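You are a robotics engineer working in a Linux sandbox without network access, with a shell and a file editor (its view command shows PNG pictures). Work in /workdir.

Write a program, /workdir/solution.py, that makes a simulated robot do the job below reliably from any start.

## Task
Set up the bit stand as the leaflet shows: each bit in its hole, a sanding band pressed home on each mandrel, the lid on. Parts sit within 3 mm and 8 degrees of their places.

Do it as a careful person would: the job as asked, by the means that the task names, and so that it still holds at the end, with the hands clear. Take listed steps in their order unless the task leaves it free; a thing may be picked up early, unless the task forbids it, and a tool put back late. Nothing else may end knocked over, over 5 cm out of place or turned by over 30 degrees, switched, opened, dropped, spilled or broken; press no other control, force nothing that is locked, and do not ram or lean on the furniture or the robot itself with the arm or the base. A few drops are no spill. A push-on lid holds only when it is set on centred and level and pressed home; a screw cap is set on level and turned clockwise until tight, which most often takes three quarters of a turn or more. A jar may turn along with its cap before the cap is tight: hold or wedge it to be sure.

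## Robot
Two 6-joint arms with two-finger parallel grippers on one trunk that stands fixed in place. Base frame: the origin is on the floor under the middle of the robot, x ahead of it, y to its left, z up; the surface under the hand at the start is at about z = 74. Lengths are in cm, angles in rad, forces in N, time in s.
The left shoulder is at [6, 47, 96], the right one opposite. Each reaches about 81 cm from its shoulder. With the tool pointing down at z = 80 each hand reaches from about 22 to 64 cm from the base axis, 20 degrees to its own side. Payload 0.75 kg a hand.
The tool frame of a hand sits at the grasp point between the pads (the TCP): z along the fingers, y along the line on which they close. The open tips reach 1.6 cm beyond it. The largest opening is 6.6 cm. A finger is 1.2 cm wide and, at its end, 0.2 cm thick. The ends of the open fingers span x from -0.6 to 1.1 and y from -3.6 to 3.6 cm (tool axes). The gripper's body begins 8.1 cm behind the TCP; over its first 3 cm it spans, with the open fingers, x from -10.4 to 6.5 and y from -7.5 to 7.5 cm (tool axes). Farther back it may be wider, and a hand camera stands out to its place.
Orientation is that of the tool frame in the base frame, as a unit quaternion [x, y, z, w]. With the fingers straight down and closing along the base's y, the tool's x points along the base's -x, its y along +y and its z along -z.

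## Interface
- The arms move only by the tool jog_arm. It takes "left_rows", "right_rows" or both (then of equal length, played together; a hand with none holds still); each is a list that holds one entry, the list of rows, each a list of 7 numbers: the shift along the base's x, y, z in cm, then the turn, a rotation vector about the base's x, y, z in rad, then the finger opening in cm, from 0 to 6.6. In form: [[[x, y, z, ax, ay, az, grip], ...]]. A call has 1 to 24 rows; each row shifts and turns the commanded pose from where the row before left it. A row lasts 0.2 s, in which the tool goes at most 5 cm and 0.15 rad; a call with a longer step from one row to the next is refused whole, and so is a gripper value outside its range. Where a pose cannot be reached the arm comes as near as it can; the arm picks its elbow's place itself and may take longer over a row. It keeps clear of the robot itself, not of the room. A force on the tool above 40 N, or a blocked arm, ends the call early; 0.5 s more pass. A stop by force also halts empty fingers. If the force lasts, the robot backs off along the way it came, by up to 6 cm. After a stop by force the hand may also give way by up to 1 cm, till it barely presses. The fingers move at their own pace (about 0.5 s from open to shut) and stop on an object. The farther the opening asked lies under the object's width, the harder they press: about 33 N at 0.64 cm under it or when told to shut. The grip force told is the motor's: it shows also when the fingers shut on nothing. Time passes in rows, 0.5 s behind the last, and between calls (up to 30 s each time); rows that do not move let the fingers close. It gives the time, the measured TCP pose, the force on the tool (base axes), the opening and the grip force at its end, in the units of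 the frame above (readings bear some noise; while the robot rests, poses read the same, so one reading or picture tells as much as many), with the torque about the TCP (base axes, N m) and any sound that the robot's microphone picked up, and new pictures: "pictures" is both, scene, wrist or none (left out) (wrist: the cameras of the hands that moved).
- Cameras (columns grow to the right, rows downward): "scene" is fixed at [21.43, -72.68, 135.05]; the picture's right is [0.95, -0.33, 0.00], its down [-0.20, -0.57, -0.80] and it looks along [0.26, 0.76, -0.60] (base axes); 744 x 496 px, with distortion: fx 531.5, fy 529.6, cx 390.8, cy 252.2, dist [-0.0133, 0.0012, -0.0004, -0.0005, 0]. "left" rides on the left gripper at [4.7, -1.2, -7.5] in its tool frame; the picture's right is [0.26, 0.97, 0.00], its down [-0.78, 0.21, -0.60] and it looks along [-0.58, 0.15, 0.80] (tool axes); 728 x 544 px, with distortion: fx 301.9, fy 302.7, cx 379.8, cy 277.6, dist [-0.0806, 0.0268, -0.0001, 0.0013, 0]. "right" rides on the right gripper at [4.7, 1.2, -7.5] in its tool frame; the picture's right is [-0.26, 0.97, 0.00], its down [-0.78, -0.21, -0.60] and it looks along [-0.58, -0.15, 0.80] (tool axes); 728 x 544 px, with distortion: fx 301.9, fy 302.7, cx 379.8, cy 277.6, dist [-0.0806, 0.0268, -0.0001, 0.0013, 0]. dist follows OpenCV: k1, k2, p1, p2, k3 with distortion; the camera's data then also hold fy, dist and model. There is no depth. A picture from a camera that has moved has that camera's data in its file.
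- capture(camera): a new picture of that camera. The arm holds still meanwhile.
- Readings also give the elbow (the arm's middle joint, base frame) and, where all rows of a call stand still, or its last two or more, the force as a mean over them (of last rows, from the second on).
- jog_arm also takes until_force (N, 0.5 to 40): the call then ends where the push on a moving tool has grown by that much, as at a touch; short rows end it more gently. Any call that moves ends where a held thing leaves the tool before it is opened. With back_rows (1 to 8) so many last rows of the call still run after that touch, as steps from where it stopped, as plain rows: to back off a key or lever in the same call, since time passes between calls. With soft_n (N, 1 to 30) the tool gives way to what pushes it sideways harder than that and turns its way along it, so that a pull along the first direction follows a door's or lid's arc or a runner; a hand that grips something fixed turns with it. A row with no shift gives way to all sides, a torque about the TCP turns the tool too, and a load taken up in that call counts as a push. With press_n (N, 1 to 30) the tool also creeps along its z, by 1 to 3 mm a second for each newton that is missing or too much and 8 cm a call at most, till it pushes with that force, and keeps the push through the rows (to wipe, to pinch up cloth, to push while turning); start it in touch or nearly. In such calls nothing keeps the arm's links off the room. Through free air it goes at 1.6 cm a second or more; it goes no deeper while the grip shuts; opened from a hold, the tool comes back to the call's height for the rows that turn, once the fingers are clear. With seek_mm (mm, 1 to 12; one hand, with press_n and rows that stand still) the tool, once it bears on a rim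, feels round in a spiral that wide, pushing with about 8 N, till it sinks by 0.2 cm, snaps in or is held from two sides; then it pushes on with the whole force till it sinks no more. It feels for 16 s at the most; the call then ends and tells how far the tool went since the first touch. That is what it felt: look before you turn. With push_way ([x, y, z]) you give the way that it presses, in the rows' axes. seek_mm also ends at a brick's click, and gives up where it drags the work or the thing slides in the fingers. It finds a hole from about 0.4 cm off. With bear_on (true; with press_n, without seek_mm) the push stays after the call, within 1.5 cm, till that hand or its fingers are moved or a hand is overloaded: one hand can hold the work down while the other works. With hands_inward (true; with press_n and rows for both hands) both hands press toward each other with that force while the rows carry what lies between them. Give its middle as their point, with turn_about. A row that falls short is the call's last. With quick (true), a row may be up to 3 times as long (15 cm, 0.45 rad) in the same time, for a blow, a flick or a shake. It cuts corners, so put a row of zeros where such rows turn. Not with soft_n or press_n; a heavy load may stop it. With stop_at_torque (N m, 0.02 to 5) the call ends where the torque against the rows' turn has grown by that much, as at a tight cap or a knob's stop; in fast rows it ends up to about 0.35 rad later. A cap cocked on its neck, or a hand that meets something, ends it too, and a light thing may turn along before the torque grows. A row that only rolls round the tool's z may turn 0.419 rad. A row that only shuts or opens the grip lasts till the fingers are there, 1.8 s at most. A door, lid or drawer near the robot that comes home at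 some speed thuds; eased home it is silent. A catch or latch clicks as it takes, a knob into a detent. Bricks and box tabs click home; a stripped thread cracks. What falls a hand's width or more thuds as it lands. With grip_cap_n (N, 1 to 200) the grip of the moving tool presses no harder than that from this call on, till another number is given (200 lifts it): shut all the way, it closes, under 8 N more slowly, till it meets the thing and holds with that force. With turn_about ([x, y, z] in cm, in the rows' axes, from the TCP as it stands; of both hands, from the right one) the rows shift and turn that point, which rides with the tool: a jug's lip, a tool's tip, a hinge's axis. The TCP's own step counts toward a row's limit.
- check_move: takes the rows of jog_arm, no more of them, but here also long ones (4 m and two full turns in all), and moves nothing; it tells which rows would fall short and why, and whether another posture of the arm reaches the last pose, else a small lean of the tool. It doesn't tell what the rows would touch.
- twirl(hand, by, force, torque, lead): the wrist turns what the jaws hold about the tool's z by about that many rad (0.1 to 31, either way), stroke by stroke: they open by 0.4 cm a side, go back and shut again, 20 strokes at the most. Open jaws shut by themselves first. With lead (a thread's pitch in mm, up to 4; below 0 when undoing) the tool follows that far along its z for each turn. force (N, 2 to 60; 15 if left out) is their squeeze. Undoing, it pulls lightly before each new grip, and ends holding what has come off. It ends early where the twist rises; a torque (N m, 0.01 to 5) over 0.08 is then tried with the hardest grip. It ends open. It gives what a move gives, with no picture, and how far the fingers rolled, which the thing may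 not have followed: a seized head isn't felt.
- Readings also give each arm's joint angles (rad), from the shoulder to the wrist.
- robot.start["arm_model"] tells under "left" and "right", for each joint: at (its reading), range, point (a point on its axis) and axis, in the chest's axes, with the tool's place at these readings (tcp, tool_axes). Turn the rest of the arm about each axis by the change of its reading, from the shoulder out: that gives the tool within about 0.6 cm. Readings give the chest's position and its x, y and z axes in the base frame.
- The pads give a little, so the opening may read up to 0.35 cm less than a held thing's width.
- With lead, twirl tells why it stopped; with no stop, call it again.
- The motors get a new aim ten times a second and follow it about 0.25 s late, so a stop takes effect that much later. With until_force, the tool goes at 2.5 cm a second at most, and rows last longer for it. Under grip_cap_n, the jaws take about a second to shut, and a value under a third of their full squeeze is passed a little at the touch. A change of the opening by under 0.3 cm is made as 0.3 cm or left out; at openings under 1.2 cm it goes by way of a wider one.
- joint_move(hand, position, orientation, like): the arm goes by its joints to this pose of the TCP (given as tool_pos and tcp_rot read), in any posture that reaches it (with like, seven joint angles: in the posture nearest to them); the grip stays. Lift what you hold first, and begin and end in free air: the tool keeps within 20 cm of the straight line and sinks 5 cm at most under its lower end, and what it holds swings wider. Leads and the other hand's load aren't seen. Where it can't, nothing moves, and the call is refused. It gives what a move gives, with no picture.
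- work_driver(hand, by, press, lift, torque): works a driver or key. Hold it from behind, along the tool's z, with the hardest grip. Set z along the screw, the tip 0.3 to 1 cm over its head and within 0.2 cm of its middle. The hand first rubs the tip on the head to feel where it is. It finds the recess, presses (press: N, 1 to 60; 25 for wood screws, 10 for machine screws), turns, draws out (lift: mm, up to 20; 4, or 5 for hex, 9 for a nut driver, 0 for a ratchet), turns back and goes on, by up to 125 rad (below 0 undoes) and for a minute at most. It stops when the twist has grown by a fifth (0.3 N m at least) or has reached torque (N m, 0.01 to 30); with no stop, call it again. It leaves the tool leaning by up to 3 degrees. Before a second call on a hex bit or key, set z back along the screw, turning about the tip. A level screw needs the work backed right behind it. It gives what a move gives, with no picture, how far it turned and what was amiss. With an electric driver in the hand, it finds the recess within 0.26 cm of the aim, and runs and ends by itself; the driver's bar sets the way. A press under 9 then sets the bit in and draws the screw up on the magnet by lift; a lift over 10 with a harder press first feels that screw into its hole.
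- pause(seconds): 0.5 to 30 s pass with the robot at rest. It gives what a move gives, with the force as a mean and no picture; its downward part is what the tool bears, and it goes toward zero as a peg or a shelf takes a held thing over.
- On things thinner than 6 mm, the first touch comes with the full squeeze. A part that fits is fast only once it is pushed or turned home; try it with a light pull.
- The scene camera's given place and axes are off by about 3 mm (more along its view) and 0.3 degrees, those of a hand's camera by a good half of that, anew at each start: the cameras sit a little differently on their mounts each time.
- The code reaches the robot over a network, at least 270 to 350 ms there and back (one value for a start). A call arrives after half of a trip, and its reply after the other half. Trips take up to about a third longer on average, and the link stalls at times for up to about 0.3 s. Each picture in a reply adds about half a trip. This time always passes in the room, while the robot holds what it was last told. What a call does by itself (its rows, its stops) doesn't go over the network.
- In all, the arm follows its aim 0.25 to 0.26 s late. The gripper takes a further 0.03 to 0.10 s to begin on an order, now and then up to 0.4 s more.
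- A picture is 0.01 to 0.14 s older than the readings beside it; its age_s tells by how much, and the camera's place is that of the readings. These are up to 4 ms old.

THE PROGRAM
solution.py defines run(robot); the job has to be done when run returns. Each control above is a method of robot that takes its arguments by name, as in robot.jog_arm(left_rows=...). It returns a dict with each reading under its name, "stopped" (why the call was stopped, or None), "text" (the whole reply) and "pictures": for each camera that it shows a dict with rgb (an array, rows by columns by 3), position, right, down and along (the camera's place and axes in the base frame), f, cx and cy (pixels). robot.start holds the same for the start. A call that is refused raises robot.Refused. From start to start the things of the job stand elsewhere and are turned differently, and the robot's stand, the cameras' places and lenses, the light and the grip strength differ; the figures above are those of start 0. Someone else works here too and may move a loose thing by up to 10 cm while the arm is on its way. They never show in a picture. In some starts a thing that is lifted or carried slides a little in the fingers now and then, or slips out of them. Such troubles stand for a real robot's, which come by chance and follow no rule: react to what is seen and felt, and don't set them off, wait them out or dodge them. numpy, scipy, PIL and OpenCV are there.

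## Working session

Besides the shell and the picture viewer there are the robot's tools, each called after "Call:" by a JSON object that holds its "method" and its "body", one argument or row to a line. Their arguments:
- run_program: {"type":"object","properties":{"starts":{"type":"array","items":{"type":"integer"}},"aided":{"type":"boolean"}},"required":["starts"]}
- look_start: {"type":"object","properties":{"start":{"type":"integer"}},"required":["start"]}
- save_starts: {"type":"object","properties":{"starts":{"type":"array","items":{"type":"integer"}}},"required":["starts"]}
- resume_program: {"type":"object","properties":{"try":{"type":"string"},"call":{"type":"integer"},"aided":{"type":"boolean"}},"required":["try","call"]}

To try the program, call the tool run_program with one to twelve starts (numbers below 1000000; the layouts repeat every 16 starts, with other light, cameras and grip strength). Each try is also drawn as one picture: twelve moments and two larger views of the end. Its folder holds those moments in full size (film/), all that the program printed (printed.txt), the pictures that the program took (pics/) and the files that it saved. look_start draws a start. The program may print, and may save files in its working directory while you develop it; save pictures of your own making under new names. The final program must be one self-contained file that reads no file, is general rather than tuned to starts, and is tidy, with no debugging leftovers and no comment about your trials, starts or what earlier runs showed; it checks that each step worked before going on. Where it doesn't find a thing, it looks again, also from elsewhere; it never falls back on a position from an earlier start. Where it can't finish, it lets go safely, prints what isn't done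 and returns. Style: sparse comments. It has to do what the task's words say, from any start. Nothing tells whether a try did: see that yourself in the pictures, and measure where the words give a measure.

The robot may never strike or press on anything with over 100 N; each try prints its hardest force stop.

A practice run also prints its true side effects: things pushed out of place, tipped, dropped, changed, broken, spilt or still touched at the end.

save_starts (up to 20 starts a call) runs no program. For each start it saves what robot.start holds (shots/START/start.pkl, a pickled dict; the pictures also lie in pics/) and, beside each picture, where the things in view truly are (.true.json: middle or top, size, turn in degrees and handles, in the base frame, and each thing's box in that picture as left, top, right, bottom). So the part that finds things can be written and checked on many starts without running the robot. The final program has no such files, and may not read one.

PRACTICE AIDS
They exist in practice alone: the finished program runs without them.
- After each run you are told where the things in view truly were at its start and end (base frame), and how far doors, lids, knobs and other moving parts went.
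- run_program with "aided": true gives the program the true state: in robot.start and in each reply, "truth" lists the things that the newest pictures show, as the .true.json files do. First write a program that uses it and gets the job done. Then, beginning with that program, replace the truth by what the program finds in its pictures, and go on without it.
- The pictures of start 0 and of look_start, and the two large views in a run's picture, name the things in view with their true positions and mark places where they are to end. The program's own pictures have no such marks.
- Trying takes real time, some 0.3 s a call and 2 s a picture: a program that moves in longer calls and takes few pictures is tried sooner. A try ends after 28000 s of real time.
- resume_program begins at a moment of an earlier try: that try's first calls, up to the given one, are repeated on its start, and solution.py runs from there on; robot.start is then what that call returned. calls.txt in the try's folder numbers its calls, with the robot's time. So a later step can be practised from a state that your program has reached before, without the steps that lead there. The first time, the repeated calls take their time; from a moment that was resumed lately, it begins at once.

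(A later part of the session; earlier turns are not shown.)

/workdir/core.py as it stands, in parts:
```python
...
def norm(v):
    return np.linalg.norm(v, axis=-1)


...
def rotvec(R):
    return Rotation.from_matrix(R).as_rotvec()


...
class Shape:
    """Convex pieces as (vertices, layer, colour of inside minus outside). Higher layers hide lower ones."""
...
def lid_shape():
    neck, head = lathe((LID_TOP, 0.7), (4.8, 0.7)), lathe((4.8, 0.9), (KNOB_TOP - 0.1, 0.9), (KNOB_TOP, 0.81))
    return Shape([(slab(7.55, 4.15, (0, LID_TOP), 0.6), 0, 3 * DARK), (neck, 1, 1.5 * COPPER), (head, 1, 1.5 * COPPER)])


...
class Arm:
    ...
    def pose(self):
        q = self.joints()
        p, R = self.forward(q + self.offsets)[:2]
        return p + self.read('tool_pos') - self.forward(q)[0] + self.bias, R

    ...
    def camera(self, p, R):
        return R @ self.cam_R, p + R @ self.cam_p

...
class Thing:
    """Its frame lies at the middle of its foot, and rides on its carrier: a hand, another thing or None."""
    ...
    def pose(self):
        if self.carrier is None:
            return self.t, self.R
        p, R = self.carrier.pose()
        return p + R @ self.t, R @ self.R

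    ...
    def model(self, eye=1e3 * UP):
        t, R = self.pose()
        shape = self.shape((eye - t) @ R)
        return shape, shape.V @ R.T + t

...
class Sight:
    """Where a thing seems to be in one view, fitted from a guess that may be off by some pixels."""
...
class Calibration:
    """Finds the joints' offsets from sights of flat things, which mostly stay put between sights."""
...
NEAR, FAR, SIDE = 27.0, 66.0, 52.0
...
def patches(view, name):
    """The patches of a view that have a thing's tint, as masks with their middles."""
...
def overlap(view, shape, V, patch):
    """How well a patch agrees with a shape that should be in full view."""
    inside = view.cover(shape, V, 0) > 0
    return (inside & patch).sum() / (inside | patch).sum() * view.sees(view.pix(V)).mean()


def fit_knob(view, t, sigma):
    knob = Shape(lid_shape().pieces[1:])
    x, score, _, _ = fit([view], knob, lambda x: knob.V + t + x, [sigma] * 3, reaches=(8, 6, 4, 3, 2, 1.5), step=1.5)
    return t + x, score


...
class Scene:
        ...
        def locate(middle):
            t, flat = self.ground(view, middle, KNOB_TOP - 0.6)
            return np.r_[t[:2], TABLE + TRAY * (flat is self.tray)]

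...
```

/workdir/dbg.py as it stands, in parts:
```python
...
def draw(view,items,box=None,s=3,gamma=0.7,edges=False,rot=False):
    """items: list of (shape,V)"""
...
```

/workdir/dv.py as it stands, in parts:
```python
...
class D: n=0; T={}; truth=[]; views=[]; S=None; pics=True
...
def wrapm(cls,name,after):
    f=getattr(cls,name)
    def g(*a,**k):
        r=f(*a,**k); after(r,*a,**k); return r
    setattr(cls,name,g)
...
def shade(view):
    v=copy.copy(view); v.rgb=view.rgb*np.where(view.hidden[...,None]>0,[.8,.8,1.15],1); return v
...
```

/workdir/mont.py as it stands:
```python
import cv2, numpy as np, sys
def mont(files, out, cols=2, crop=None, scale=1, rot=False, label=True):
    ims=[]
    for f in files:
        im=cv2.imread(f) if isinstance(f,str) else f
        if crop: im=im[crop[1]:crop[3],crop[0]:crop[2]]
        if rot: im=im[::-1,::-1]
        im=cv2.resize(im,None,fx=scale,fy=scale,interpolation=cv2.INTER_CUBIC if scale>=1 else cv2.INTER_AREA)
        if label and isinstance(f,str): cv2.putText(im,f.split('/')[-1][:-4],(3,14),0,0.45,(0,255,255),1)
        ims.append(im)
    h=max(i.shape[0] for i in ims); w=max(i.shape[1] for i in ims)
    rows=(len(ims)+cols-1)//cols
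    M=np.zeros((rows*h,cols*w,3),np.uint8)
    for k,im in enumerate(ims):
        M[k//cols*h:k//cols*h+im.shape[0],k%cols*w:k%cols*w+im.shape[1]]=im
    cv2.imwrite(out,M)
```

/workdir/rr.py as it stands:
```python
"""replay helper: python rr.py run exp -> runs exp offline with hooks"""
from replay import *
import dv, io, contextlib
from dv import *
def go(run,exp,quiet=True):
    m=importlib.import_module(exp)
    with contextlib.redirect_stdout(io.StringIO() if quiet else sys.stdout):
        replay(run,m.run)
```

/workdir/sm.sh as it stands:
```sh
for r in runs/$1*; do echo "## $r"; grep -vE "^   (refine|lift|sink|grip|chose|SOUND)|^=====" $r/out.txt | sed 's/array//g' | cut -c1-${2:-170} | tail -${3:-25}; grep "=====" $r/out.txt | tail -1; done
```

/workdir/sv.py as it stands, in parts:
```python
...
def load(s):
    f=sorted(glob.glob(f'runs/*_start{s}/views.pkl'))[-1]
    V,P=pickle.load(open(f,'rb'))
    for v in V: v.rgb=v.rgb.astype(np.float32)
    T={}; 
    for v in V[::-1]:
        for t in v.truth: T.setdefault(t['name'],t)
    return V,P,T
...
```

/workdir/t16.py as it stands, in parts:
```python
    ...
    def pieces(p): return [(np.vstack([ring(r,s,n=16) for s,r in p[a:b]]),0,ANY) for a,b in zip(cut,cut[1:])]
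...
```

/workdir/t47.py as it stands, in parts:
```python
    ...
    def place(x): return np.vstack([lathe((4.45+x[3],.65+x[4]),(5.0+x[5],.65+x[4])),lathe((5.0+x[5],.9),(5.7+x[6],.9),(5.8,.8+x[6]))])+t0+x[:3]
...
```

```bash
cd /workdir && sh sm.sh 044 200 12; ls runs/044_start10 | head -50; cat replay.py; tail -30 t47.py; df -h . | tail -1
```

```text
## runs/044_start0
picked [([49.9, -31.1, 77.7], 0, -84.0)] [ 4.03 -0.01  5.07] [[-0.44  0.54 -0.72]
 [ 0.78  0.63  0.  ]
 [ 0.46 -0.56 -0.69]] 113
[True, True]
4.5 true [([51.5, 4.6, 83.1], 0, -59.0)] [([51.6, 4.8, 75.3], 0, 120.0)] model [51.32  4.73 83.1 ] [-0.    0.01  1.  ] 120.77096176396542 120.65522816390687
 NOT registered right base #10
[False, True]
2.5 true [([51.6, 5.0, 81.1], 1, -59.0)] [([51.6, 4.8, 75.3], 0, 120.0)] model [51.43  5.12 81.06] [0.   0.01 1.  ] 120.76420565175431 120.65522816390687
[True, True]
1.3 true [([51.6, 4.8, 80.0], 0, -59.0)] [([51.6, 4.8, 75.3], 0, 120.0)] model [51.47  5.04 79.9 ] [0.   0.01 1.  ] 120.81862833743877 120.65522816390687
## runs/044_start10
the lid is not where it was; looking again
the lid is not where it was; looking again
the lid is not where it was; looking again
Traceback (most recent call last):
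  File "solution.py", line 6, in run
    try: exp.run(robot)
         ~~~~~~~^^^^^^^
  File "/workdir/exp18.py", line 5, in run
    arm=S.attempt(S.fetch,'lid',goal()); lid=arm.held
  File "/workdir/core.py", line 1670, in attempt
    raise Trouble('gave up')
core.Trouble: gave up
## runs/044_start2
the lid is not to be seen well; looking again
the lid is not to be seen well; looking again
the lid is not to be seen well; looking again
Traceback (most recent call last):
  File "solution.py", line 6, in run
    try: exp.run(robot)
         ~~~~~~~^^^^^^^
  File "/workdir/exp18.py", line 5, in run
    arm=S.attempt(S.fetch,'lid',goal()); lid=arm.held
  File "/workdir/core.py", line 1670, in attempt
    raise Trouble('gave up')
core.Trouble: gave up
calls.txt
d001_pink_band.jpg
d002_pink_band.jpg
d003_blue_band.jpg
d004_blue_band.jpg
d005_brown_band.jpg
d006_brown_band.jpg
d007_yellow_band.jpg
d008_yellow_band.jpg
film
film.png
log.pkl
out.txt
pics
printed.txt
solution.py
import sys,os,pickle,importlib,traceback,glob
sys.path.append('/workdir')
from dev import Log
class End(Exception): pass
class Replay:
    Refused=type('Refused',(Exception,),{})
    def __init__(s,run):
        s.L=pickle.load(open(sorted(glob.glob(f'/workdir/runs/*{run}*'))[-1]+'/log.pkl','rb')); s.start=s.L[0][2]; s.k=0
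    def __getattr__(s,n):
        def f(**kw):
            s.k+=1
            if s.k>=len(s.L): raise End('log ends')
            if set(kw)!=set(s.L[s.k][1]): raise End(f'diverged at {s.k}: {set(kw)} vs {set(s.L[s.k][1])}')
            return s.L[s.k][2]
        return f
def replay(run,fn):
    r=Log(Replay(run)); os.makedirs('/workdir/runs/zz_replay',exist_ok=True); os.chdir('/workdir/runs/zz_replay')
    for f in glob.glob('*'): os.remove(f)
    try: fn(r)
    except End as e: print(e)
    finally: os.chdir('/workdir')
if __name__=='__main__': replay(sys.argv[1],importlib.import_module(sys.argv[2]).run)
from dv import *
from mont import mont
ims=[]
for v,(t,R),T in pickle.load(open('v/knobs.pkl','rb')):
    def sh(x): return Shape([(lathe((4.45,.65),(5.0,.65)),0,1.5*COPPER),(lathe((5.0,.9),(5.7,.9),(5.8,.8)),1,1.5*COPPER)])
    ps=list(patches(v,'lid')); ps.sort(key=lambda p:norm(p[1]-v.pix(t+5.2*UP))); t0=v.on_plane(ps[0][1],t[2]+5.2)[0]-5.2*UP
    def place(x): return np.vstack([lathe((4.45+x[3],.65+x[4]),(5.0+x[5],.65+x[4])),lathe((5.0+x[5],.9),(5.7+x[6],.9),(5.8,.8+x[6]))])+t0+x[:3]
    x,s,_,_=fit([v],sh(0),place,[.5,.5,.5,.2,.2,.2,.05],reaches=(8,6,4,3,2,2,1.5),step=1.5)
    print(x,s,t0+x[:3],t,T[0]['centre'],T[0]['tilt'],T[0]['yaw'],np.degrees(bearing(R[:,0])),[ (p[0].sum(),p[1]) for p in ps[:2]])
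    ims.append(dbg.draw(v,[(sh(0),place(x))],45,6,rot=True))
mont(ims,'v/a.png',3)
/dev/vda        252G  6.4G   75G   8% /
```

```bash
cd /workdir && cat > t48.py <<'E'
from rr import *
import core
from mont import mont
cases=[]
_sk=core.spot_knob
def sk(view,locate):
    r=_sk(view,locate)
    v=copy.copy(view); v.arm=None
    knob=Shape(lid_shape().pieces[1:]); info=[]
    for patch,middle in patches(view,'lid'):
        t=locate(middle)
        if NEAR<t[0]<FAR+6:
            o=overlap(view,knob,knob.V+t,patch)
            if o>0.15: info.append((t,o,*fit_knob(view,t,.6)))
    cases.append((v,r,info,[x for x in D.truth if 'lid' in x['name']])); return r
core.spot_knob=sk
for run in ('044_start10','044_start2','044_start0'):
    try: go(run,'exp18')
    except Trouble as e: print(e)
    print(run,len(cases))
pickle.dump(cases,open('v/knobs2.pkl','wb'))
for k,(v,r,info,T) in enumerate(cases):
    if info or T: print(k,r,[(a,round(b,2),c,round(d,2)) for a,b,c,d in info],[(x['centre'],x['tilt']) for x in T],'dist %.0f'%(norm(v.o-T[0]['centre']) if T else 0))
E
time python t48.py 2>&1 | sed 's/array//g; s/np.float64//g' | cut -c1-220 | head -90
```

```text
gave up
044_start10 15
gave up
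044_start2 145
044_start0 152
0 None [(([64.85, 21.48, 74.  ]), (0.16), ([64.7 , 21.45, 73.76]), (0.0)), (([65.01,  4.56, 74.  ]), (0.16), ([64.61,  4.09, 73.74]), (0.1))] [([47.1, -33.0, 77.6], 5)] dist 53
1 None [(([64.74,  0.3 , 74.  ]), (0.36), ([64.64, -0.07, 74.24]), (0.17)), (([64.79,  4.15, 74.  ]), (0.25), ([65.08,  4.62, 73.92]), (0.18)), (([69.06, 20.36, 74.  ]), (0.16), ([69.05, 19.64, 73.88]), (0.17)), (([71.88
2 None [] [([47.1, -33.0, 77.6], 5)] dist 31
3 None [(([67.62,  8.54, 74.  ]), (0.18), ([68.19,  8.55, 74.58]), (0.1))] [([47.1, -33.0, 77.6], 5)] dist 29
4 [ 47.61 -32.91  74.53] [(([ 47.38, -32.83,  74.8 ]), (0.85), ([ 47.61, -32.91,  74.53]), (0.75))] [([47.1, -33.0, 77.6], 5)] dist 27
5 [ 47.58 -32.8   74.5 ] [(([ 47.53, -32.79,  74.8 ]), (0.89), ([ 47.58, -32.8 ,  74.5 ]), (0.64))] [([47.1, -33.0, 77.6], 5)] dist 20
6 None [(([ 47.46, -32.83,  74.5 ]), (0.88), ([ 47.42, -32.81,  74.66]), (0.55)), (([ 62.09, -15.79,  74.5 ]), (0.24), ([ 61.95, -15.69,  74.31]), (0.08))] [([47.1, -33.0, 77.6], 5)] dist 15
7 [ 47.56 -32.79  74.5 ] [(([ 47.51, -32.78,  74.8 ]), (0.87), ([ 47.56, -32.79,  74.5 ]), (0.63))] [([47.1, -33.0, 77.6], 5)] dist 20
8 None [(([ 47.45, -32.84,  74.5 ]), (0.87), ([ 47.41, -32.81,  74.68]), (0.54)), (([ 62.43, -15.66,  74.5 ]), (0.23), ([ 62.24, -15.6 ,  74.17]), (0.08))] [([47.1, -33.0, 77.6], 5)] dist 15
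9 [ 47.54 -32.84  74.57] [(([ 47.52, -32.81,  74.8 ]), (0.87), ([ 47.54, -32.84,  74.57]), (0.61))] [([47.1, -33.0, 77.6], 5)] dist 20
10 None [(([ 47.38, -32.84,  74.57]), (0.88), ([ 47.39, -32.85,  74.68]), (0.52)), (([ 62.33, -15.74,  74.57]), (0.22), ([ 62.13, -15.68,  74.24]), (0.08))] [([47.1, -33.0, 77.6], 5)] dist 15
11 [ 47.53 -32.81  74.49] [(([ 47.48, -32.8 ,  74.8 ]), (0.88), ([ 47.53, -32.81,  74.49]), (0.62))] [([47.1, -33.0, 77.6], 5)] dist 21
12 None [(([ 47.47, -32.86,  74.49]), (0.87), ([ 47.43, -32.83,  74.67]), (0.55)), (([ 62.23, -15.8 ,  74.49]), (0.24), ([ 62.08, -15.76,  74.24]), (0.07))] [([47.1, -33.0, 77.6], 5)] dist 15
13 [ 47.55 -32.84  74.53] [(([ 47.51, -32.82,  74.8 ]), (0.87), ([ 47.55, -32.84,  74.53]), (0.64))] [([47.1, -33.0, 77.6], 5)] dist 20
14 None [(([ 47.45, -32.85,  74.53]), (0.88), ([ 47.43, -32.83,  74.67]), (0.53)), (([ 62.31, -15.75,  74.53]), (0.23), ([ 62.14, -15.71,  74.24]), (0.07))] [([47.1, -33.0, 77.6], 5)] dist 15
15 None [(([69.99,  4.79, 74.  ]), (0.19), ([69.77,  4.78, 73.7 ]), (0.09)), (([ 56.27, -17.59,  74.8 ]), (0.74), ([ 56.54, -17.91,  74.72]), (0.47))] [([60.1, -15.4, 77.7], 0)] dist 44
16 None [] [([60.1, -15.4, 77.7], 0)] dist 40
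17 [ 59.05 -17.88  74.8 ] [(([ 58.95, -17.86,  74.8 ]), (0.86), ([ 59.05, -17.88,  74.8 ]), (0.7))] [([60.1, -15.4, 77.7], 0)] dist 32
18 None [(([ 59.18, -15.72,  74.8 ]), (0.93), ([ 58.88, -16.06,  75.6 ]), (0.53)), (([68.02, -9.6 , 74.  ]), (0.26), ([68.38, -9.52, 74.31]), (0.01))] [([60.1, -15.4, 77.7], 0)] dist 22
19 None [(([ 59.1 , -16.11,  74.8 ]), (0.94), ([ 58.88, -16.33,  75.24]), (0.59))] [([60.1, -15.4, 77.7], 0)] dist 24
20 None [(([ 58.98, -16.68,  74.8 ]), (0.81), ([ 58.72, -16.67,  75.23]), (0.51))] [([60.1, -15.4, 77.7], 0)] dist 25
21 None [(([ 58.71, -16.81,  74.8 ]), (0.61), ([ 58.88, -16.5 ,  74.84]), (0.5))] [([60.1, -15.4, 77.7], 0)] dist 29
22 None [(([69.84,  4.78, 74.  ]), (0.2), ([69.6 ,  4.8 , 73.61]), (0.09)), (([ 56.08, -17.34,  74.8 ]), (0.7), ([ 56.31, -17.68,  74.76]), (0.4))] [([60.1, -15.4, 77.7], 0)] dist 44
23 None [] [([60.1, -15.4, 77.7], 0)] dist 40
24 [ 59.1  -17.92  74.81] [(([ 59.02, -17.9 ,  74.8 ]), (0.86), ([ 59.1 , -17.92,  74.81]), (0.67))] [([60.1, -15.4, 77.7], 0)] dist 32
25 None [(([ 58.21, -15.36,  74.8 ]), (0.94), ([ 58.14, -15.75,  75.43]), (0.52)), (([55.96,  0.26, 74.  ]), (0.26), ([55.95,  0.42, 74.2 ]), (0.08)), (([71.27,  5.03, 74.  ]), (0.2), ([71.26,  5.  , 73.95]), (0.07))] [(
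26 None [(([ 59.07, -16.06,  74.8 ]), (0.94), ([ 58.86, -16.28,  75.24]), (0.58)), (([67.55, -9.87, 74.  ]), (0.19), ([68.1 , -9.82, 74.51]), (0.14))] [([60.1, -15.4, 77.7], 0)] dist 24
27 None [(([ 58.95, -16.69,  74.8 ]), (0.85), ([ 58.67, -16.68,  75.26]), (0.55))] [([60.1, -15.4, 77.7], 0)] dist 24
28 None [(([ 58.76, -16.8 ,  74.8 ]), (0.63), ([ 58.92, -16.5 ,  74.81]), (0.49))] [([60.1, -15.4, 77.7], 0)] dist 29
29 None [(([69.94,  4.73, 74.  ]), (0.21), ([69.71,  4.76, 73.65]), (0.09)), (([ 56.12, -17.4 ,  74.8 ]), (0.72), ([ 56.31, -17.68,  74.82]), (0.48))] [([60.1, -15.4, 77.7], 0)] dist 44
30 None [] [([60.1, -15.4, 77.7], 0)] dist 40
31 [ 59.   -17.9   74.85] [(([ 58.95, -17.88,  74.8 ]), (0.85), ([ 59.  , -17.9 ,  74.85]), (0.63))] [([60.1, -15.4, 77.7], 0)] dist 32
32 None [(([ 59.07, -16.1 ,  74.8 ]), (0.96), ([ 58.63, -16.13,  75.65]), (0.52))] [([60.1, -15.4, 77.7], 0)] dist 21
33 None [(([ 59.09, -16.1 ,  74.8 ]), (0.95), ([ 58.89, -16.3 ,  75.2 ]), (0.58))] [([60.1, -15.4, 77.7], 0)] dist 24
34 None [(([ 58.95, -16.68,  74.8 ]), (0.83), ([ 58.71, -16.66,  75.21]), (0.56))] [([60.1, -15.4, 77.7], 0)] dist 25
35 None [(([ 58.72, -16.81,  74.8 ]), (0.62), ([ 58.9 , -16.5 ,  74.82]), (0.48))] [([60.1, -15.4, 77.7], 0)] dist 29
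36 None [(([69.84,  4.85, 74.  ]), (0.21), ([69.61,  4.85, 73.66]), (0.1)), (([ 56.1 , -17.41,  74.8 ]), (0.71), ([ 56.34, -17.71,  74.76]), (0.54))] [([60.1, -15.4, 77.7], 0)] dist 44
37 None [] [([60.1, -15.4, 77.7], 0)] dist 40
38 [ 58.99 -17.9   74.84] [(([ 58.96, -17.89,  74.8 ]), (0.83), ([ 58.99, -17.9 ,  74.84]), (0.63))] [([60.1, -15.4, 77.7], 0)] dist 32
39 None [(([ 59.19, -15.75,  74.8 ]), (0.93), ([ 58.87, -16.1 ,  75.61]), (0.5)), (([67.99, -9.55, 74.  ]), (0.27), ([68.18, -9.8 , 74.  ]), (0.01))] [([60.1, -15.4, 77.7], 0)] dist 22
40 None [(([ 59.09, -16.07,  74.8 ]), (0.95), ([ 58.86, -16.3 ,  75.25]), (0.6))] [([60.1, -15.4, 77.7], 0)] dist 24
41 None [(([ 58.97, -16.7 ,  74.8 ]), (0.83), ([ 58.68, -16.69,  75.3 ]), (0.58))] [([60.1, -15.4, 77.7], 0)] dist 25
42 None [(([ 58.75, -16.82,  74.8 ]), (0.63), ([ 58.92, -16.52,  74.82]), (0.45))] [([60.1, -15.4, 77.7], 0)] dist 28
43 None [(([69.86,  4.83, 74.  ]), (0.19), ([69.6 ,  4.81, 73.64]), (0.07)), (([ 56.08, -17.37,  74.8 ]), (0.7), ([ 56.32, -17.74,  74.77]), (0.52))] [([60.1, -15.4, 77.7], 0)] dist 44
44 None [] [([60.1, -15.4, 77.7], 0)] dist 40
45 [ 59.07 -17.94  74.82] [(([ 58.99, -17.92,  74.8 ]), (0.85), ([ 59.07, -17.94,  74.82]), (0.66))] [([60.1, -15.4, 77.7], 0)] dist 32
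46 None [(([ 59.14, -15.78,  74.8 ]), (0.92), ([ 58.83, -16.12,  75.59]), (0.51)), (([67.93, -9.73, 74.  ]), (0.25), ([67.79, -9.92, 73.75]), (0.01))] [([60.1, -15.4, 77.7], 0)] dist 22
47 None [(([ 59.07, -16.1 ,  74.8 ]), (0.95), ([ 58.85, -16.33,  75.23]), (0.6))] [([60.1, -15.4, 77.7], 0)] dist 24
48 None [(([ 58.97, -16.68,  74.8 ]), (0.89), ([ 58.67, -16.7 ,  75.3 ]), (0.55))] [([60.1, -15.4, 77.7], 0)] dist 25
49 None [(([ 58.67, -16.89,  74.8 ]), (0.55), ([ 58.85, -16.54,  74.9 ]), (0.48))] [([60.1, -15.4, 77.7], 0)] dist 29
50 None [(([69.88,  4.76, 74.  ]), (0.21), ([69.68,  4.85, 73.65]), (0.1)), (([ 56.09, -17.38,  74.8 ]), (0.7), ([ 56.32, -17.68,  74.77]), (0.49))] [([60.1, -15.4, 77.7], 0)] dist 44
51 None [] [([60.1, -15.4, 77.7], 0)] dist 40
52 [ 59.01 -17.93  74.85] [(([ 58.98, -17.92,  74.8 ]), (0.86), ([ 59.01, -17.93,  74.85]), (0.67))] [([60.1, -15.4, 77.7], 0)] dist 32
53 None [(([ 58.27, -15.38,  74.8 ]), (0.94), ([ 58.19, -15.74,  75.4 ]), (0.55)), (([55.91,  0.2 , 74.  ]), (0.25), ([55.94,  0.37, 74.22]), (0.07)), (([71.33,  5.07, 74.  ]), (0.22), ([71.34,  5.1 , 74.08]), (0.06))] [
54 None [(([ 59.05, -16.1 ,  74.8 ]), (0.93), ([ 58.84, -16.32,  75.22]), (0.58))] [([60.1, -15.4, 77.7], 0)] dist 24
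55 None [(([ 58.95, -16.68,  74.8 ]), (0.84), ([ 58.68, -16.67,  75.24]), (0.52))] [([60.1, -15.4, 77.7], 0)] dist 24
56 None [(([ 58.67, -16.83,  74.8 ]), (0.64), ([ 58.86, -16.52,  74.77]), (0.5))] [([60.1, -15.4, 77.7], 0)] dist 29
57 None [(([69.86,  4.79, 74.  ]), (0.2), ([69.62,  4.76, 73.66]), (0.11)), (([ 56.1 , -17.38,  74.8 ]), (0.69), ([ 56.24, -17.65,  74.79]), (0.45))] [([60.1, -15.4, 77.7], 0)] dist 44
58 None [] [([60.1, -15.4, 77.7], 0)] dist 40
59 [ 58.95 -17.91  74.86] [(([ 58.94, -17.9 ,  74.8 ]), (0.85), ([ 58.95, -17.91,  74.86]), (0.61))] [([60.1, -15.4, 77.7], 0)] dist 32
60 None [(([ 59.04, -16.16,  74.8 ]), (0.94), ([ 58.6 , -16.2 ,  75.64]), (0.53))] [([60.1, -15.4, 77.7], 0)] dist 21
61 None [(([ 59.09, -16.13,  74.8 ]), (0.94), ([ 58.88, -16.34,  75.2 ]), (0.56))] [([60.1, -15.4, 77.7], 0)] dist 24
62 None [(([ 58.99, -16.67,  74.8 ]), (0.87), ([ 58.68, -16.69,  75.3 ]), (0.56))] [([60.1, -15.4, 77.7], 0)] dist 25
63 None [(([ 58.69, -16.82,  74.8 ]), (0.63), ([ 58.87, -16.52,  74.79]), (0.52))] [([60.1, -15.4, 77.7], 0)] dist 29
64 None [(([69.9 ,  4.79, 74.  ]), (0.21), ([69.71,  4.74, 73.74]), (0.08)), (([ 56.15, -17.49,  74.8 ]), (0.7), ([ 56.33, -17.78,  74.7 ]), (0.5))] [([60.1, -15.4, 77.7], 0)] dist 44
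65 None [] [([60.1, -15.4, 77.7], 0)] dist 40
66 [ 59.03 -17.88  74.85] [(([ 59.01, -17.87,  74.8 ]), (0.84), ([ 59.03, -17.88,  74.85]), (0.63))] [([60.1, -15.4, 77.7], 0)] dist 32
67 None [(([ 59.17, -15.74,  74.8 ]), (0.93), ([ 58.85, -16.09,  75.6 ]), (0.49)), (([68.02, -9.48, 74.  ]), (0.26), ([68.22, -9.57, 74.11]), (0.02))] [([60.1, -15.4, 77.7], 0)] dist 22
68 None [(([ 59.05, -16.09,  74.8 ]), (0.94), ([ 58.85, -16.29,  75.19]), (0.59))] [([60.1, -15.4, 77.7], 0)] dist 24
69 None [(([ 58.99, -16.67,  74.8 ]), (0.88), ([ 58.7 , -16.68,  75.26]), (0.58))] [([60.1, -15.4, 77.7], 0)] dist 24
70 None [(([ 58.76, -16.75,  74.8 ]), (0.65), ([ 58.91, -16.5 ,  74.84]), (0.47))] [([60.1, -15.4, 77.7], 0)] dist 29
71 None [(([69.8 ,  4.91, 74.  ]), (0.19), ([69.54,  4.85, 73.63]), (0.07)), (([ 56.03, -17.28,  74.8 ]), (0.72), ([ 56.23, -17.55,  74.82]), (0.44))] [([60.1, -15.4, 77.7], 0)] dist 43
72 None [] [([60.1, -15.4, 77.7], 0)] dist 40
73 [ 59.05 -17.93  74.82] [(([44.86,  0.31, 74.  ]), (0.16), ([44.81,  0.41, 74.06]), (0.07)), (([ 58.97, -17.91,  74.8 ]), (0.84), ([ 59.05, -17.93,  74.82]), (0.68))] [([60.1, -15.4, 77.7], 0)] dist 32
74 None [(([ 59.16, -15.79,  74.8 ]), (0.93), ([ 58.85, -16.12,  75.57]), (0.51)), (([67.94, -9.45, 74.  ]), (0.27), ([68.23, -9.38, 74.24]), (0.02))] [([60.1, -15.4, 77.7], 0)] dist 22
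75 None [(([ 59.05, -16.13,  74.8 ]), (0.94), ([ 58.83, -16.34,  75.22]), (0.6)), (([67.54, -9.39, 74.  ]), (0.16), ([68.08, -9.36, 74.51]), (0.15))] [([60.1, -15.4, 77.7], 0)] dist 24
76 None [(([ 58.98, -16.67,  74.8 ]), (0.92), ([ 58.7 , -16.69,  75.24]), (0.59))] [([60.1, -15.4, 77.7], 0)] dist 25
77 None [(([ 58.76, -16.75,  74.8 ]), (0.68), ([ 58.9 , -16.51,  74.77]), (0.51))] [([60.1, -15.4, 77.7], 0)] dist 29
78 None [(([69.76,  4.84, 74.  ]), (0.2), ([69.54,  4.85, 73.68]), (0.09)), (([ 56.01, -17.32,  74.8 ]), (0.71), ([ 56.2 , -17.65,  74.74]), (0.47))] [([60.1, -15.4, 77.7], 0)] dist 44
79 None [] [([60.1, -15.4, 77.7], 0)] dist 40
80 [ 59.01 -17.95  74.82] [(([ 58.95, -17.93,  74.8 ]), (0.86), ([ 59.01, -17.95,  74.82]), (0.68))] [([60.1, -15.4, 77.7], 0)] dist 32
81 None [(([ 58.21, -15.43,  74.8 ]), (0.94), ([ 58.15, -15.77,  75.37]), (0.5)), (([55.7 , -0.03, 74.  ]), (0.25), ([55.64,  0.1 , 74.19]), (0.08)), (([71.14,  4.9 , 74.  ]), (0.21), ([71.14,  4.51, 73.43]), (0.09))] [(
82 None [(([ 59.03, -16.11,  74.8 ]), (0.94), ([ 58.83, -16.32,  75.19]), (0.56)), (([67.51, -9.57, 74.  ]), (0.18), ([67.96, -9.59, 74.36]), (0.04))] [([60.1, -15.4, 77.7], 0)] dist 24
83 None [(([ 58.95, -16.69,  74.8 ]), (0.9), ([ 58.68, -16.69,  75.24]), (0.54))] [([60.1, -15.4, 77.7], 0)] dist 25
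84 None [(([ 58.69, -16.81,  74.8 ]), (0.65), ([ 58.86, -16.51,  74.77]), (0.47))] [([60.1, -15.4, 77.7], 0)] dist 29
real	0m49.579s
user	0m46.742s
sys	0m3.085s
```

```bash
cd /workdir && cat > t49.py <<'E'
from dv import *
from mont import mont
C=pickle.load(open('v/knobs2.pkl','rb'))
keep=[4,5,6,17,18,19,20,21]+[k for k in range(145,152) if C[k][2] and C[k][2][0][1]>.5]
pickle.dump([C[k] for k in keep],open('v/knobs2.pkl','wb'))
ims=[]
for k in keep:
    v,r,info,T=C[k]; t=max(info,key=lambda i:i[1])[2]; knob=Shape(lid_shape().pieces[1:])
    a=dbg.draw(v,[(knob,knob.V+t)],30,5,rot=True,gamma=1); v2=copy.copy(v); v2.hidden=np.ones_like(v.hidden)
    b=dbg.draw(v2,[(knob,knob.V+t)],30,5,rot=True,gamma=1)
    ims.append(np.hstack([a,b])); print(k,v.o,t,T[0]['centre'])
mont(ims,'v/a.png',3)
E
python t49.py
```

```text
4 [ 32.3  -28.3   99.09] [ 47.61 -32.91  74.53] [47.1, -33.0, 77.6]
5 [ 41.31 -35.42  97.05] [ 47.58 -32.8   74.5 ] [47.1, -33.0, 77.6]
6 [ 38.81 -29.11  88.91] [ 47.42 -32.81  74.66] [47.1, -33.0, 77.6]
17 [ 35.82 -14.13  98.78] [ 59.05 -17.88  74.8 ] [60.1, -15.4, 77.7]
18 [ 53.13 -21.63  97.36] [ 58.88 -16.06  75.6 ] [60.1, -15.4, 77.7]
19 [ 50.37 -23.24  98.14] [ 58.88 -16.33  75.24] [60.1, -15.4, 77.7]
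20 [ 48.13 -17.33  99.03] [ 58.72 -16.67  75.23] [60.1, -15.4, 77.7]
21 [ 46.96 -29.64  98.82] [ 58.88 -16.5   74.84] [60.1, -15.4, 77.7]
149 [ 32.16 -28.34  98.88] [ 50.24 -30.92  74.62] [49.9, -31.1, 77.7]
150 [ 43.73 -33.53  97.02] [ 50.11 -30.86  74.81] [49.9, -31.1, 77.7]
151 [ 41.91 -37.24  87.34] [ 50.11 -30.87  74.83] [49.9, -31.1, 77.7]
```

View /workdir/v/a.png

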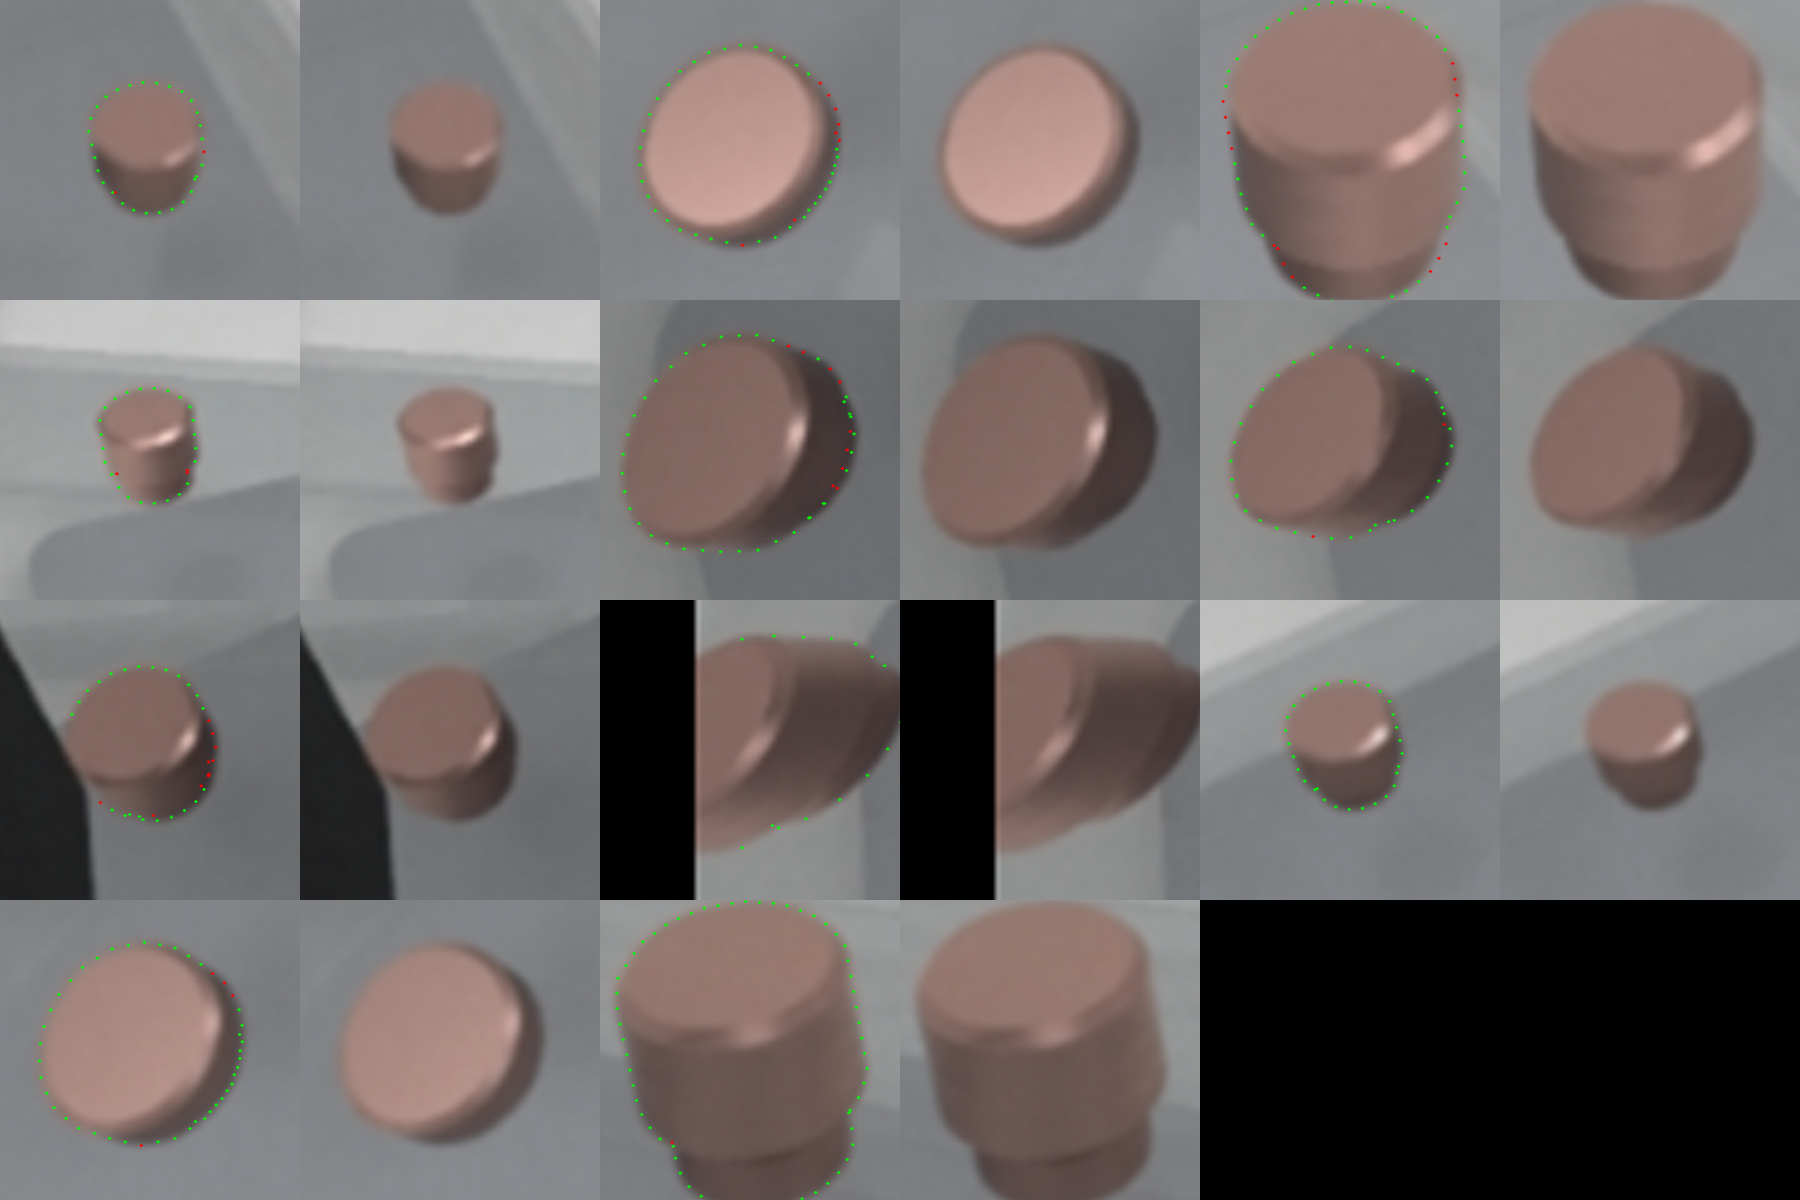

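```bash
cd /workdir && cat > t50.py <<'E'
from rr import *
import core
def added(r,C,arm,s):
    T=[x for x in D.truth if x['size'][0]>15 and 'lid' not in x['name'] and norm(np.array(x['centre'][:2])-s.place[:2])<6]
    print(arm.side,s.thing,'sc %.2f n %d'%(s.score,s.count),'moved' if s.moved else '',s.place[:2],[x['centre'][:2] for x in T],'miss',s.miss[:3]*10,s.miss[3:]*1e3,'off',arm.offsets*1e3,file=sys.stderr)
wrapm(Calibration,'add',added)
class Stop(Exception): pass
def st(*a,**k): raise Stop
Scene.search=st
for run in sys.argv[1:]:
    try: go(run,'exp18')
    except Stop: pass
    for a in D.S.arms: print(a.cam_p,rotvec(a.cam_R))
E
python t50.py 044_start2 2>&1 | sed 's/array//g; s/np.float64//g; s/  */ /g' | cut -c1-220 | head -40
```

```text
left base sc 0.59 n 306 [52.35 7.63] [[53.4, 8.6]] miss [ 0.1 -0.05 -0.11] [-0.23 -2.96 0.45] off [-0. -4.78 1.14 42.68 19.59 3.85]
right base sc 0.35 n 181 [51.23 6.26] [[53.4, 8.6]] miss [ 0.53 0.76 -1.04] [11.12 -7.58 0.87] off [ 3.78 -18.16 -1.95 18.07 59.86 53.7 ]
right base sc 0.34 n 172 [51.07 6.08] [[53.4, 8.6]] miss [ 0.51 1.36 -1.48] [11.24 -2.75 1.5 ] off [ 3.43 -24.25 2.83 16.91 67.57 51.39]
right base sc 0.34 n 173 [50.99 6. ] [[53.4, 8.6]] miss [ 0.12 1.23 -1.11] [ 6.73 -3.17 0.84] off [ 1.71 -27.31 5.42 19.16 71.32 47.74]
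right base sc 0.56 n 269 [51.66 6.77] [[53.4, 8.6]] miss [ 3.69 6.31 -3.44] [-28.71 23.92 5.02] off [ 2.4 -16.42 1.89 21.51 40.38 38.37]
left base sc 0.57 n 244 [50.96 6.12] [[53.4, 8.6]] miss [ 0.29 0.09 -0.14] [-3.42 -4.12 -0.84] off [51.43 0.97 -8.93 21.22 22.59 80.96]
left base sc 0.55 n 277 [50.99 6.11] [[53.4, 8.6]] miss [0.08 0.34 0.17] [6.92 5.68 2.18] off [51.63 0.5 -8.35 20.51 22.83 79.2 ]
left base sc 0.58 n 280 [50.99 6.12] [[53.4, 8.6]] miss [ 0.64 -0.58 1.05] [ 0.36 -5.07 2.41] off [51.51 0.3 -7.01 21. 23.58 77.3 ]
left base sc 0.61 n 386 [50.98 6.1 ] [[53.4, 8.6]] miss [ 0.09 -0.45 0.04] [-0.62 -4.4 1.1 ] off [51.56 -0.04 -6.46 20.86 23.72 78.56]
left base sc 0.58 n 300 [50.99 6.12] [[53.4, 8.6]] miss [-0.59 0.97 -0.49] [10.11 0.62 5.01] off [51.4 0.51 -7.53 22.2 24.05 78.13]
left base sc 0.59 n 222 [50.89 6.17] [[53.4, 8.6]] miss [-0.05 -0.15 -0.31] [ 2. -8.44 -3.18] off [51.47 -1.86 -4.3 22.02 23.85 79.39]
left base sc 0.67 n 290 [50.84 6.15] [[53.4, 8.6]] miss [-1.05 0.18 -0.36] [4.59 2.14 0.95] off [51.43 -1.5 -5.01 21.96 23.96 79.76]
right base sc 0.34 n 172 [50.81 6.12] [[53.4, 8.6]] miss [ 0.25 0.5 -0.78] [ 6.25 -0.53 0.5 ] off [ 4.54 -27.47 4.58 18.56 72.84 44.78]
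right base sc 0.33 n 170 [50.79 6.11] [[53.4, 8.6]] miss [ 0.13 0.56 -0.85] [ 3.84 -1.96 0.43] off [ 4.61 -28.32 4.84 18.06 74.3 45.87]
right base sc 0.34 n 175 [50.77 6.09] [[53.4, 8.6]] miss [ 0.2 0.69 -0.62] [ 4.97 -1.82 0.47] off [ 4.75 -29. 5.1 17.43 75.6 46.97]
right base sc 0.34 n 173 [50.76 6.08] [[53.4, 8.6]] miss [ 0.22 0.62 -0.44] [ 4.7 -1.69 0.97] off [ 4.96 -29.49 5.27 16.8 76.59 48.02]
right tray sc 0.86 n 183 moved [ 54.56 -23.5 ] [[56.0, -21.8]] miss [-4.33 -0.88 -2.45] [-45.03 61.47 1.48] off [ 3.52 -24.82 -2.37 19.75 78.8 43.89]
right tray sc 0.60 n 130 moved [ 53.74 -22.97] [[56.0, -21.8]] miss [1.37 2.32 7.27] [-5. 3.59 -3.35] off [ 1.64 -23.35 -1.12 24.5 73.5 37.98]
left tray sc 0.77 n 159 moved [ 52.13 -24.36] [[56.0, -21.8]] miss [-1.32 1.74 -4.48] [14.47 8.72 -0.02] off [49.89 -1.57 -5.55 22.82 23.5 78.29]
left tray sc 0.78 n 164 [ 52.11 -24.42] [[56.0, -21.8]] miss [-1.17 1.06 -3.17] [14.09 1.49 1.32] off [49.55 -1.7 -5.98 24.14 23.08 76.65]
left board sc 0.84 n 484 moved [53.59 30.12] [[54.7, 32.8]] miss [ 0.47 -0.15 1.23] [-2.27 -0.85 -0.62] off [49.6 -1.69 -5.54 23.91 23.23 76.72]
left board sc 0.80 n 557 [53.56 30.1 ] [[54.7, 32.8]] miss [ 0.26 -0.41 1.83] [4.39 0.66 0.05] off [49.53 -0.69 -6.48 23.89 23.35 76.18]
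left board sc 0.69 n 465 [53.57 30.12] [[54.7, 32.8]] miss [ 0.66 -0.05 2.16] [-2.07 -2.62 0.56] off [49.6 0.38 -7.45 23.36 23.54 76.14]
[ 4.32 -1.18 -7.27] [-0.54 -0.42 1.26]
[ 4.54 1.24 -7.74] [-0.44 -0.58 1.76]
```

```bash
cd /workdir && cat > t51.py <<'E'
from rr import *
import core
from mont import mont
ims=[]; cases=[]
_i=Sight.__init__
def init(s,view,thing,*a):
    _i(s,view,thing,*a); s.view=view
Sight.__init__=init
def added(r,C,arm,s):
    th=Thing(s.thing.kind,s.t,s.R); v=copy.copy(s.view)
    p,R=s.pose; v.R,v.o=arm.camera(p,R)
    if arm.side=='right':
        ims.append(dbg.draw(shade(v),[th.model(v.o)],130,2,rot=True)); print(s.score,s.q,norm(v.o-s.t),file=sys.stderr)
        v.arm=None; cases.append((v,th))
_add=Calibration.add
def add(C,arm,s):
    s.pose=arm.pose(); _add(C,arm,s); added(0,C,arm,s)
Calibration.add=add
class Stop(Exception): pass
def st(*a,**k): raise Stop
Scene.search=st
try: go(sys.argv[1],'exp18')
except Stop: pass
mont(ims[:6],'/workdir/v/a.png',3); pickle.dump(cases,open('/workdir/v/cal2.pkl','wb'))
E
python t51.py 044_start2 2>&1 | cut -c1-200
```

```text
0.35121569621987486 [ 0.82  0.78  0.87  0.14  1.06 -0.31] 28.875059095592004
0.33879002624176957 [ 0.82  0.71  1.02  0.12  0.93 -0.38] 28.74034406955279
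0.34022577051887815 [ 0.82  0.71  1.05  0.12  0.9  -0.38] 28.590749219624456
0.5633011918769062 [ 0.82  0.71  1.05  0.12  0.9  -0.38] 29.035421580864192
0.3376476049867646 [ 0.82  0.71  1.03  0.12  0.92 -0.37] 28.52380269564608
0.33484665487797993 [ 0.82  0.7   1.06  0.13  0.9  -0.38] 28.581980603740416
0.34277535255876085 [ 0.82  0.7   1.06  0.12  0.89 -0.38] 28.502181434188714
0.34011943374727416 [ 0.82  0.7   1.06  0.13  0.9  -0.38] 28.49264232823981
0.8626697093827489 [ 0.37  0.23  1.76 -0.01  1.1   0.72] 31.08821855839686
0.6045975359317521 [ 0.48  0.62  1.32 -0.06  1.01  0.22] 21.00895589380129
```

View /workdir/v/a.png

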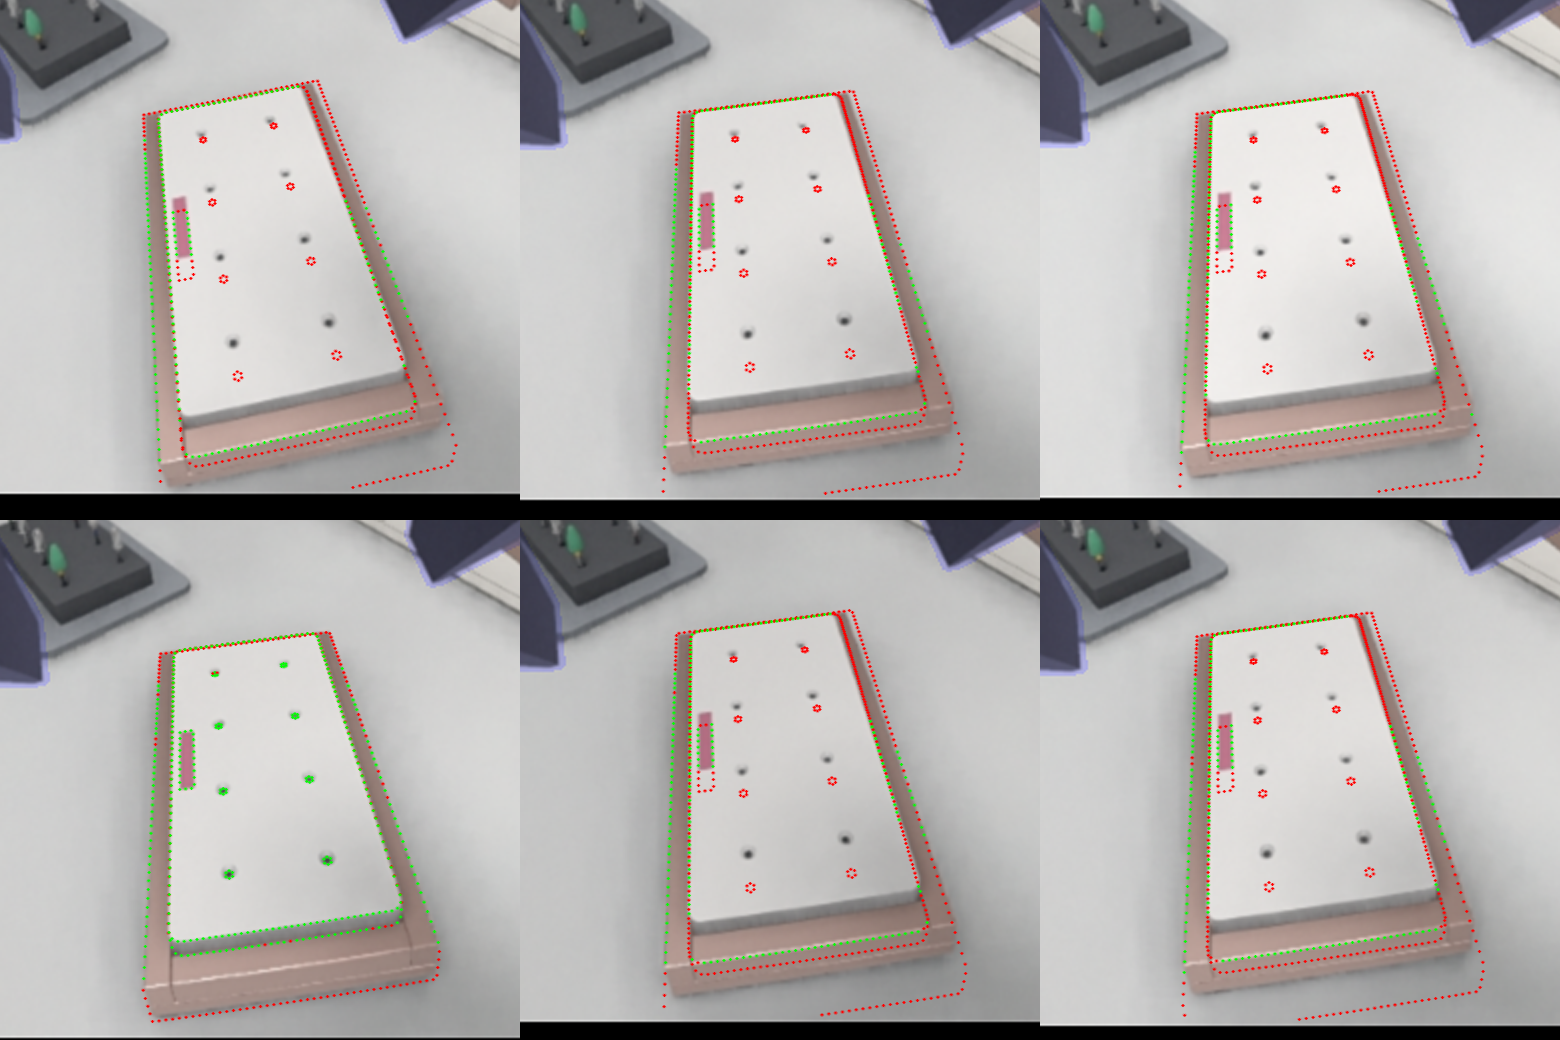

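```bash
cd /workdir && ls runs/044_start0/pics | tail -8; python - <<'E'
import cv2,glob,numpy as np
from mont import mont
f=sorted(glob.glob('runs/044_start0/pics/*.png'))[-2:]
ims=[cv2.imread(x)[::-1,::-1] for x in f]
ims=[np.clip((i.astype(float)-60)*1.45,0,255).astype(np.uint8) for i in ims]
mont(ims,'v/a.png',2,crop=(100,120,660,544),scale=1.7)
E
```

```text
163_left.json
163_left.png
163_right.json
163_right.png
174_left.json
174_left.png
174_right.json
174_right.png
```

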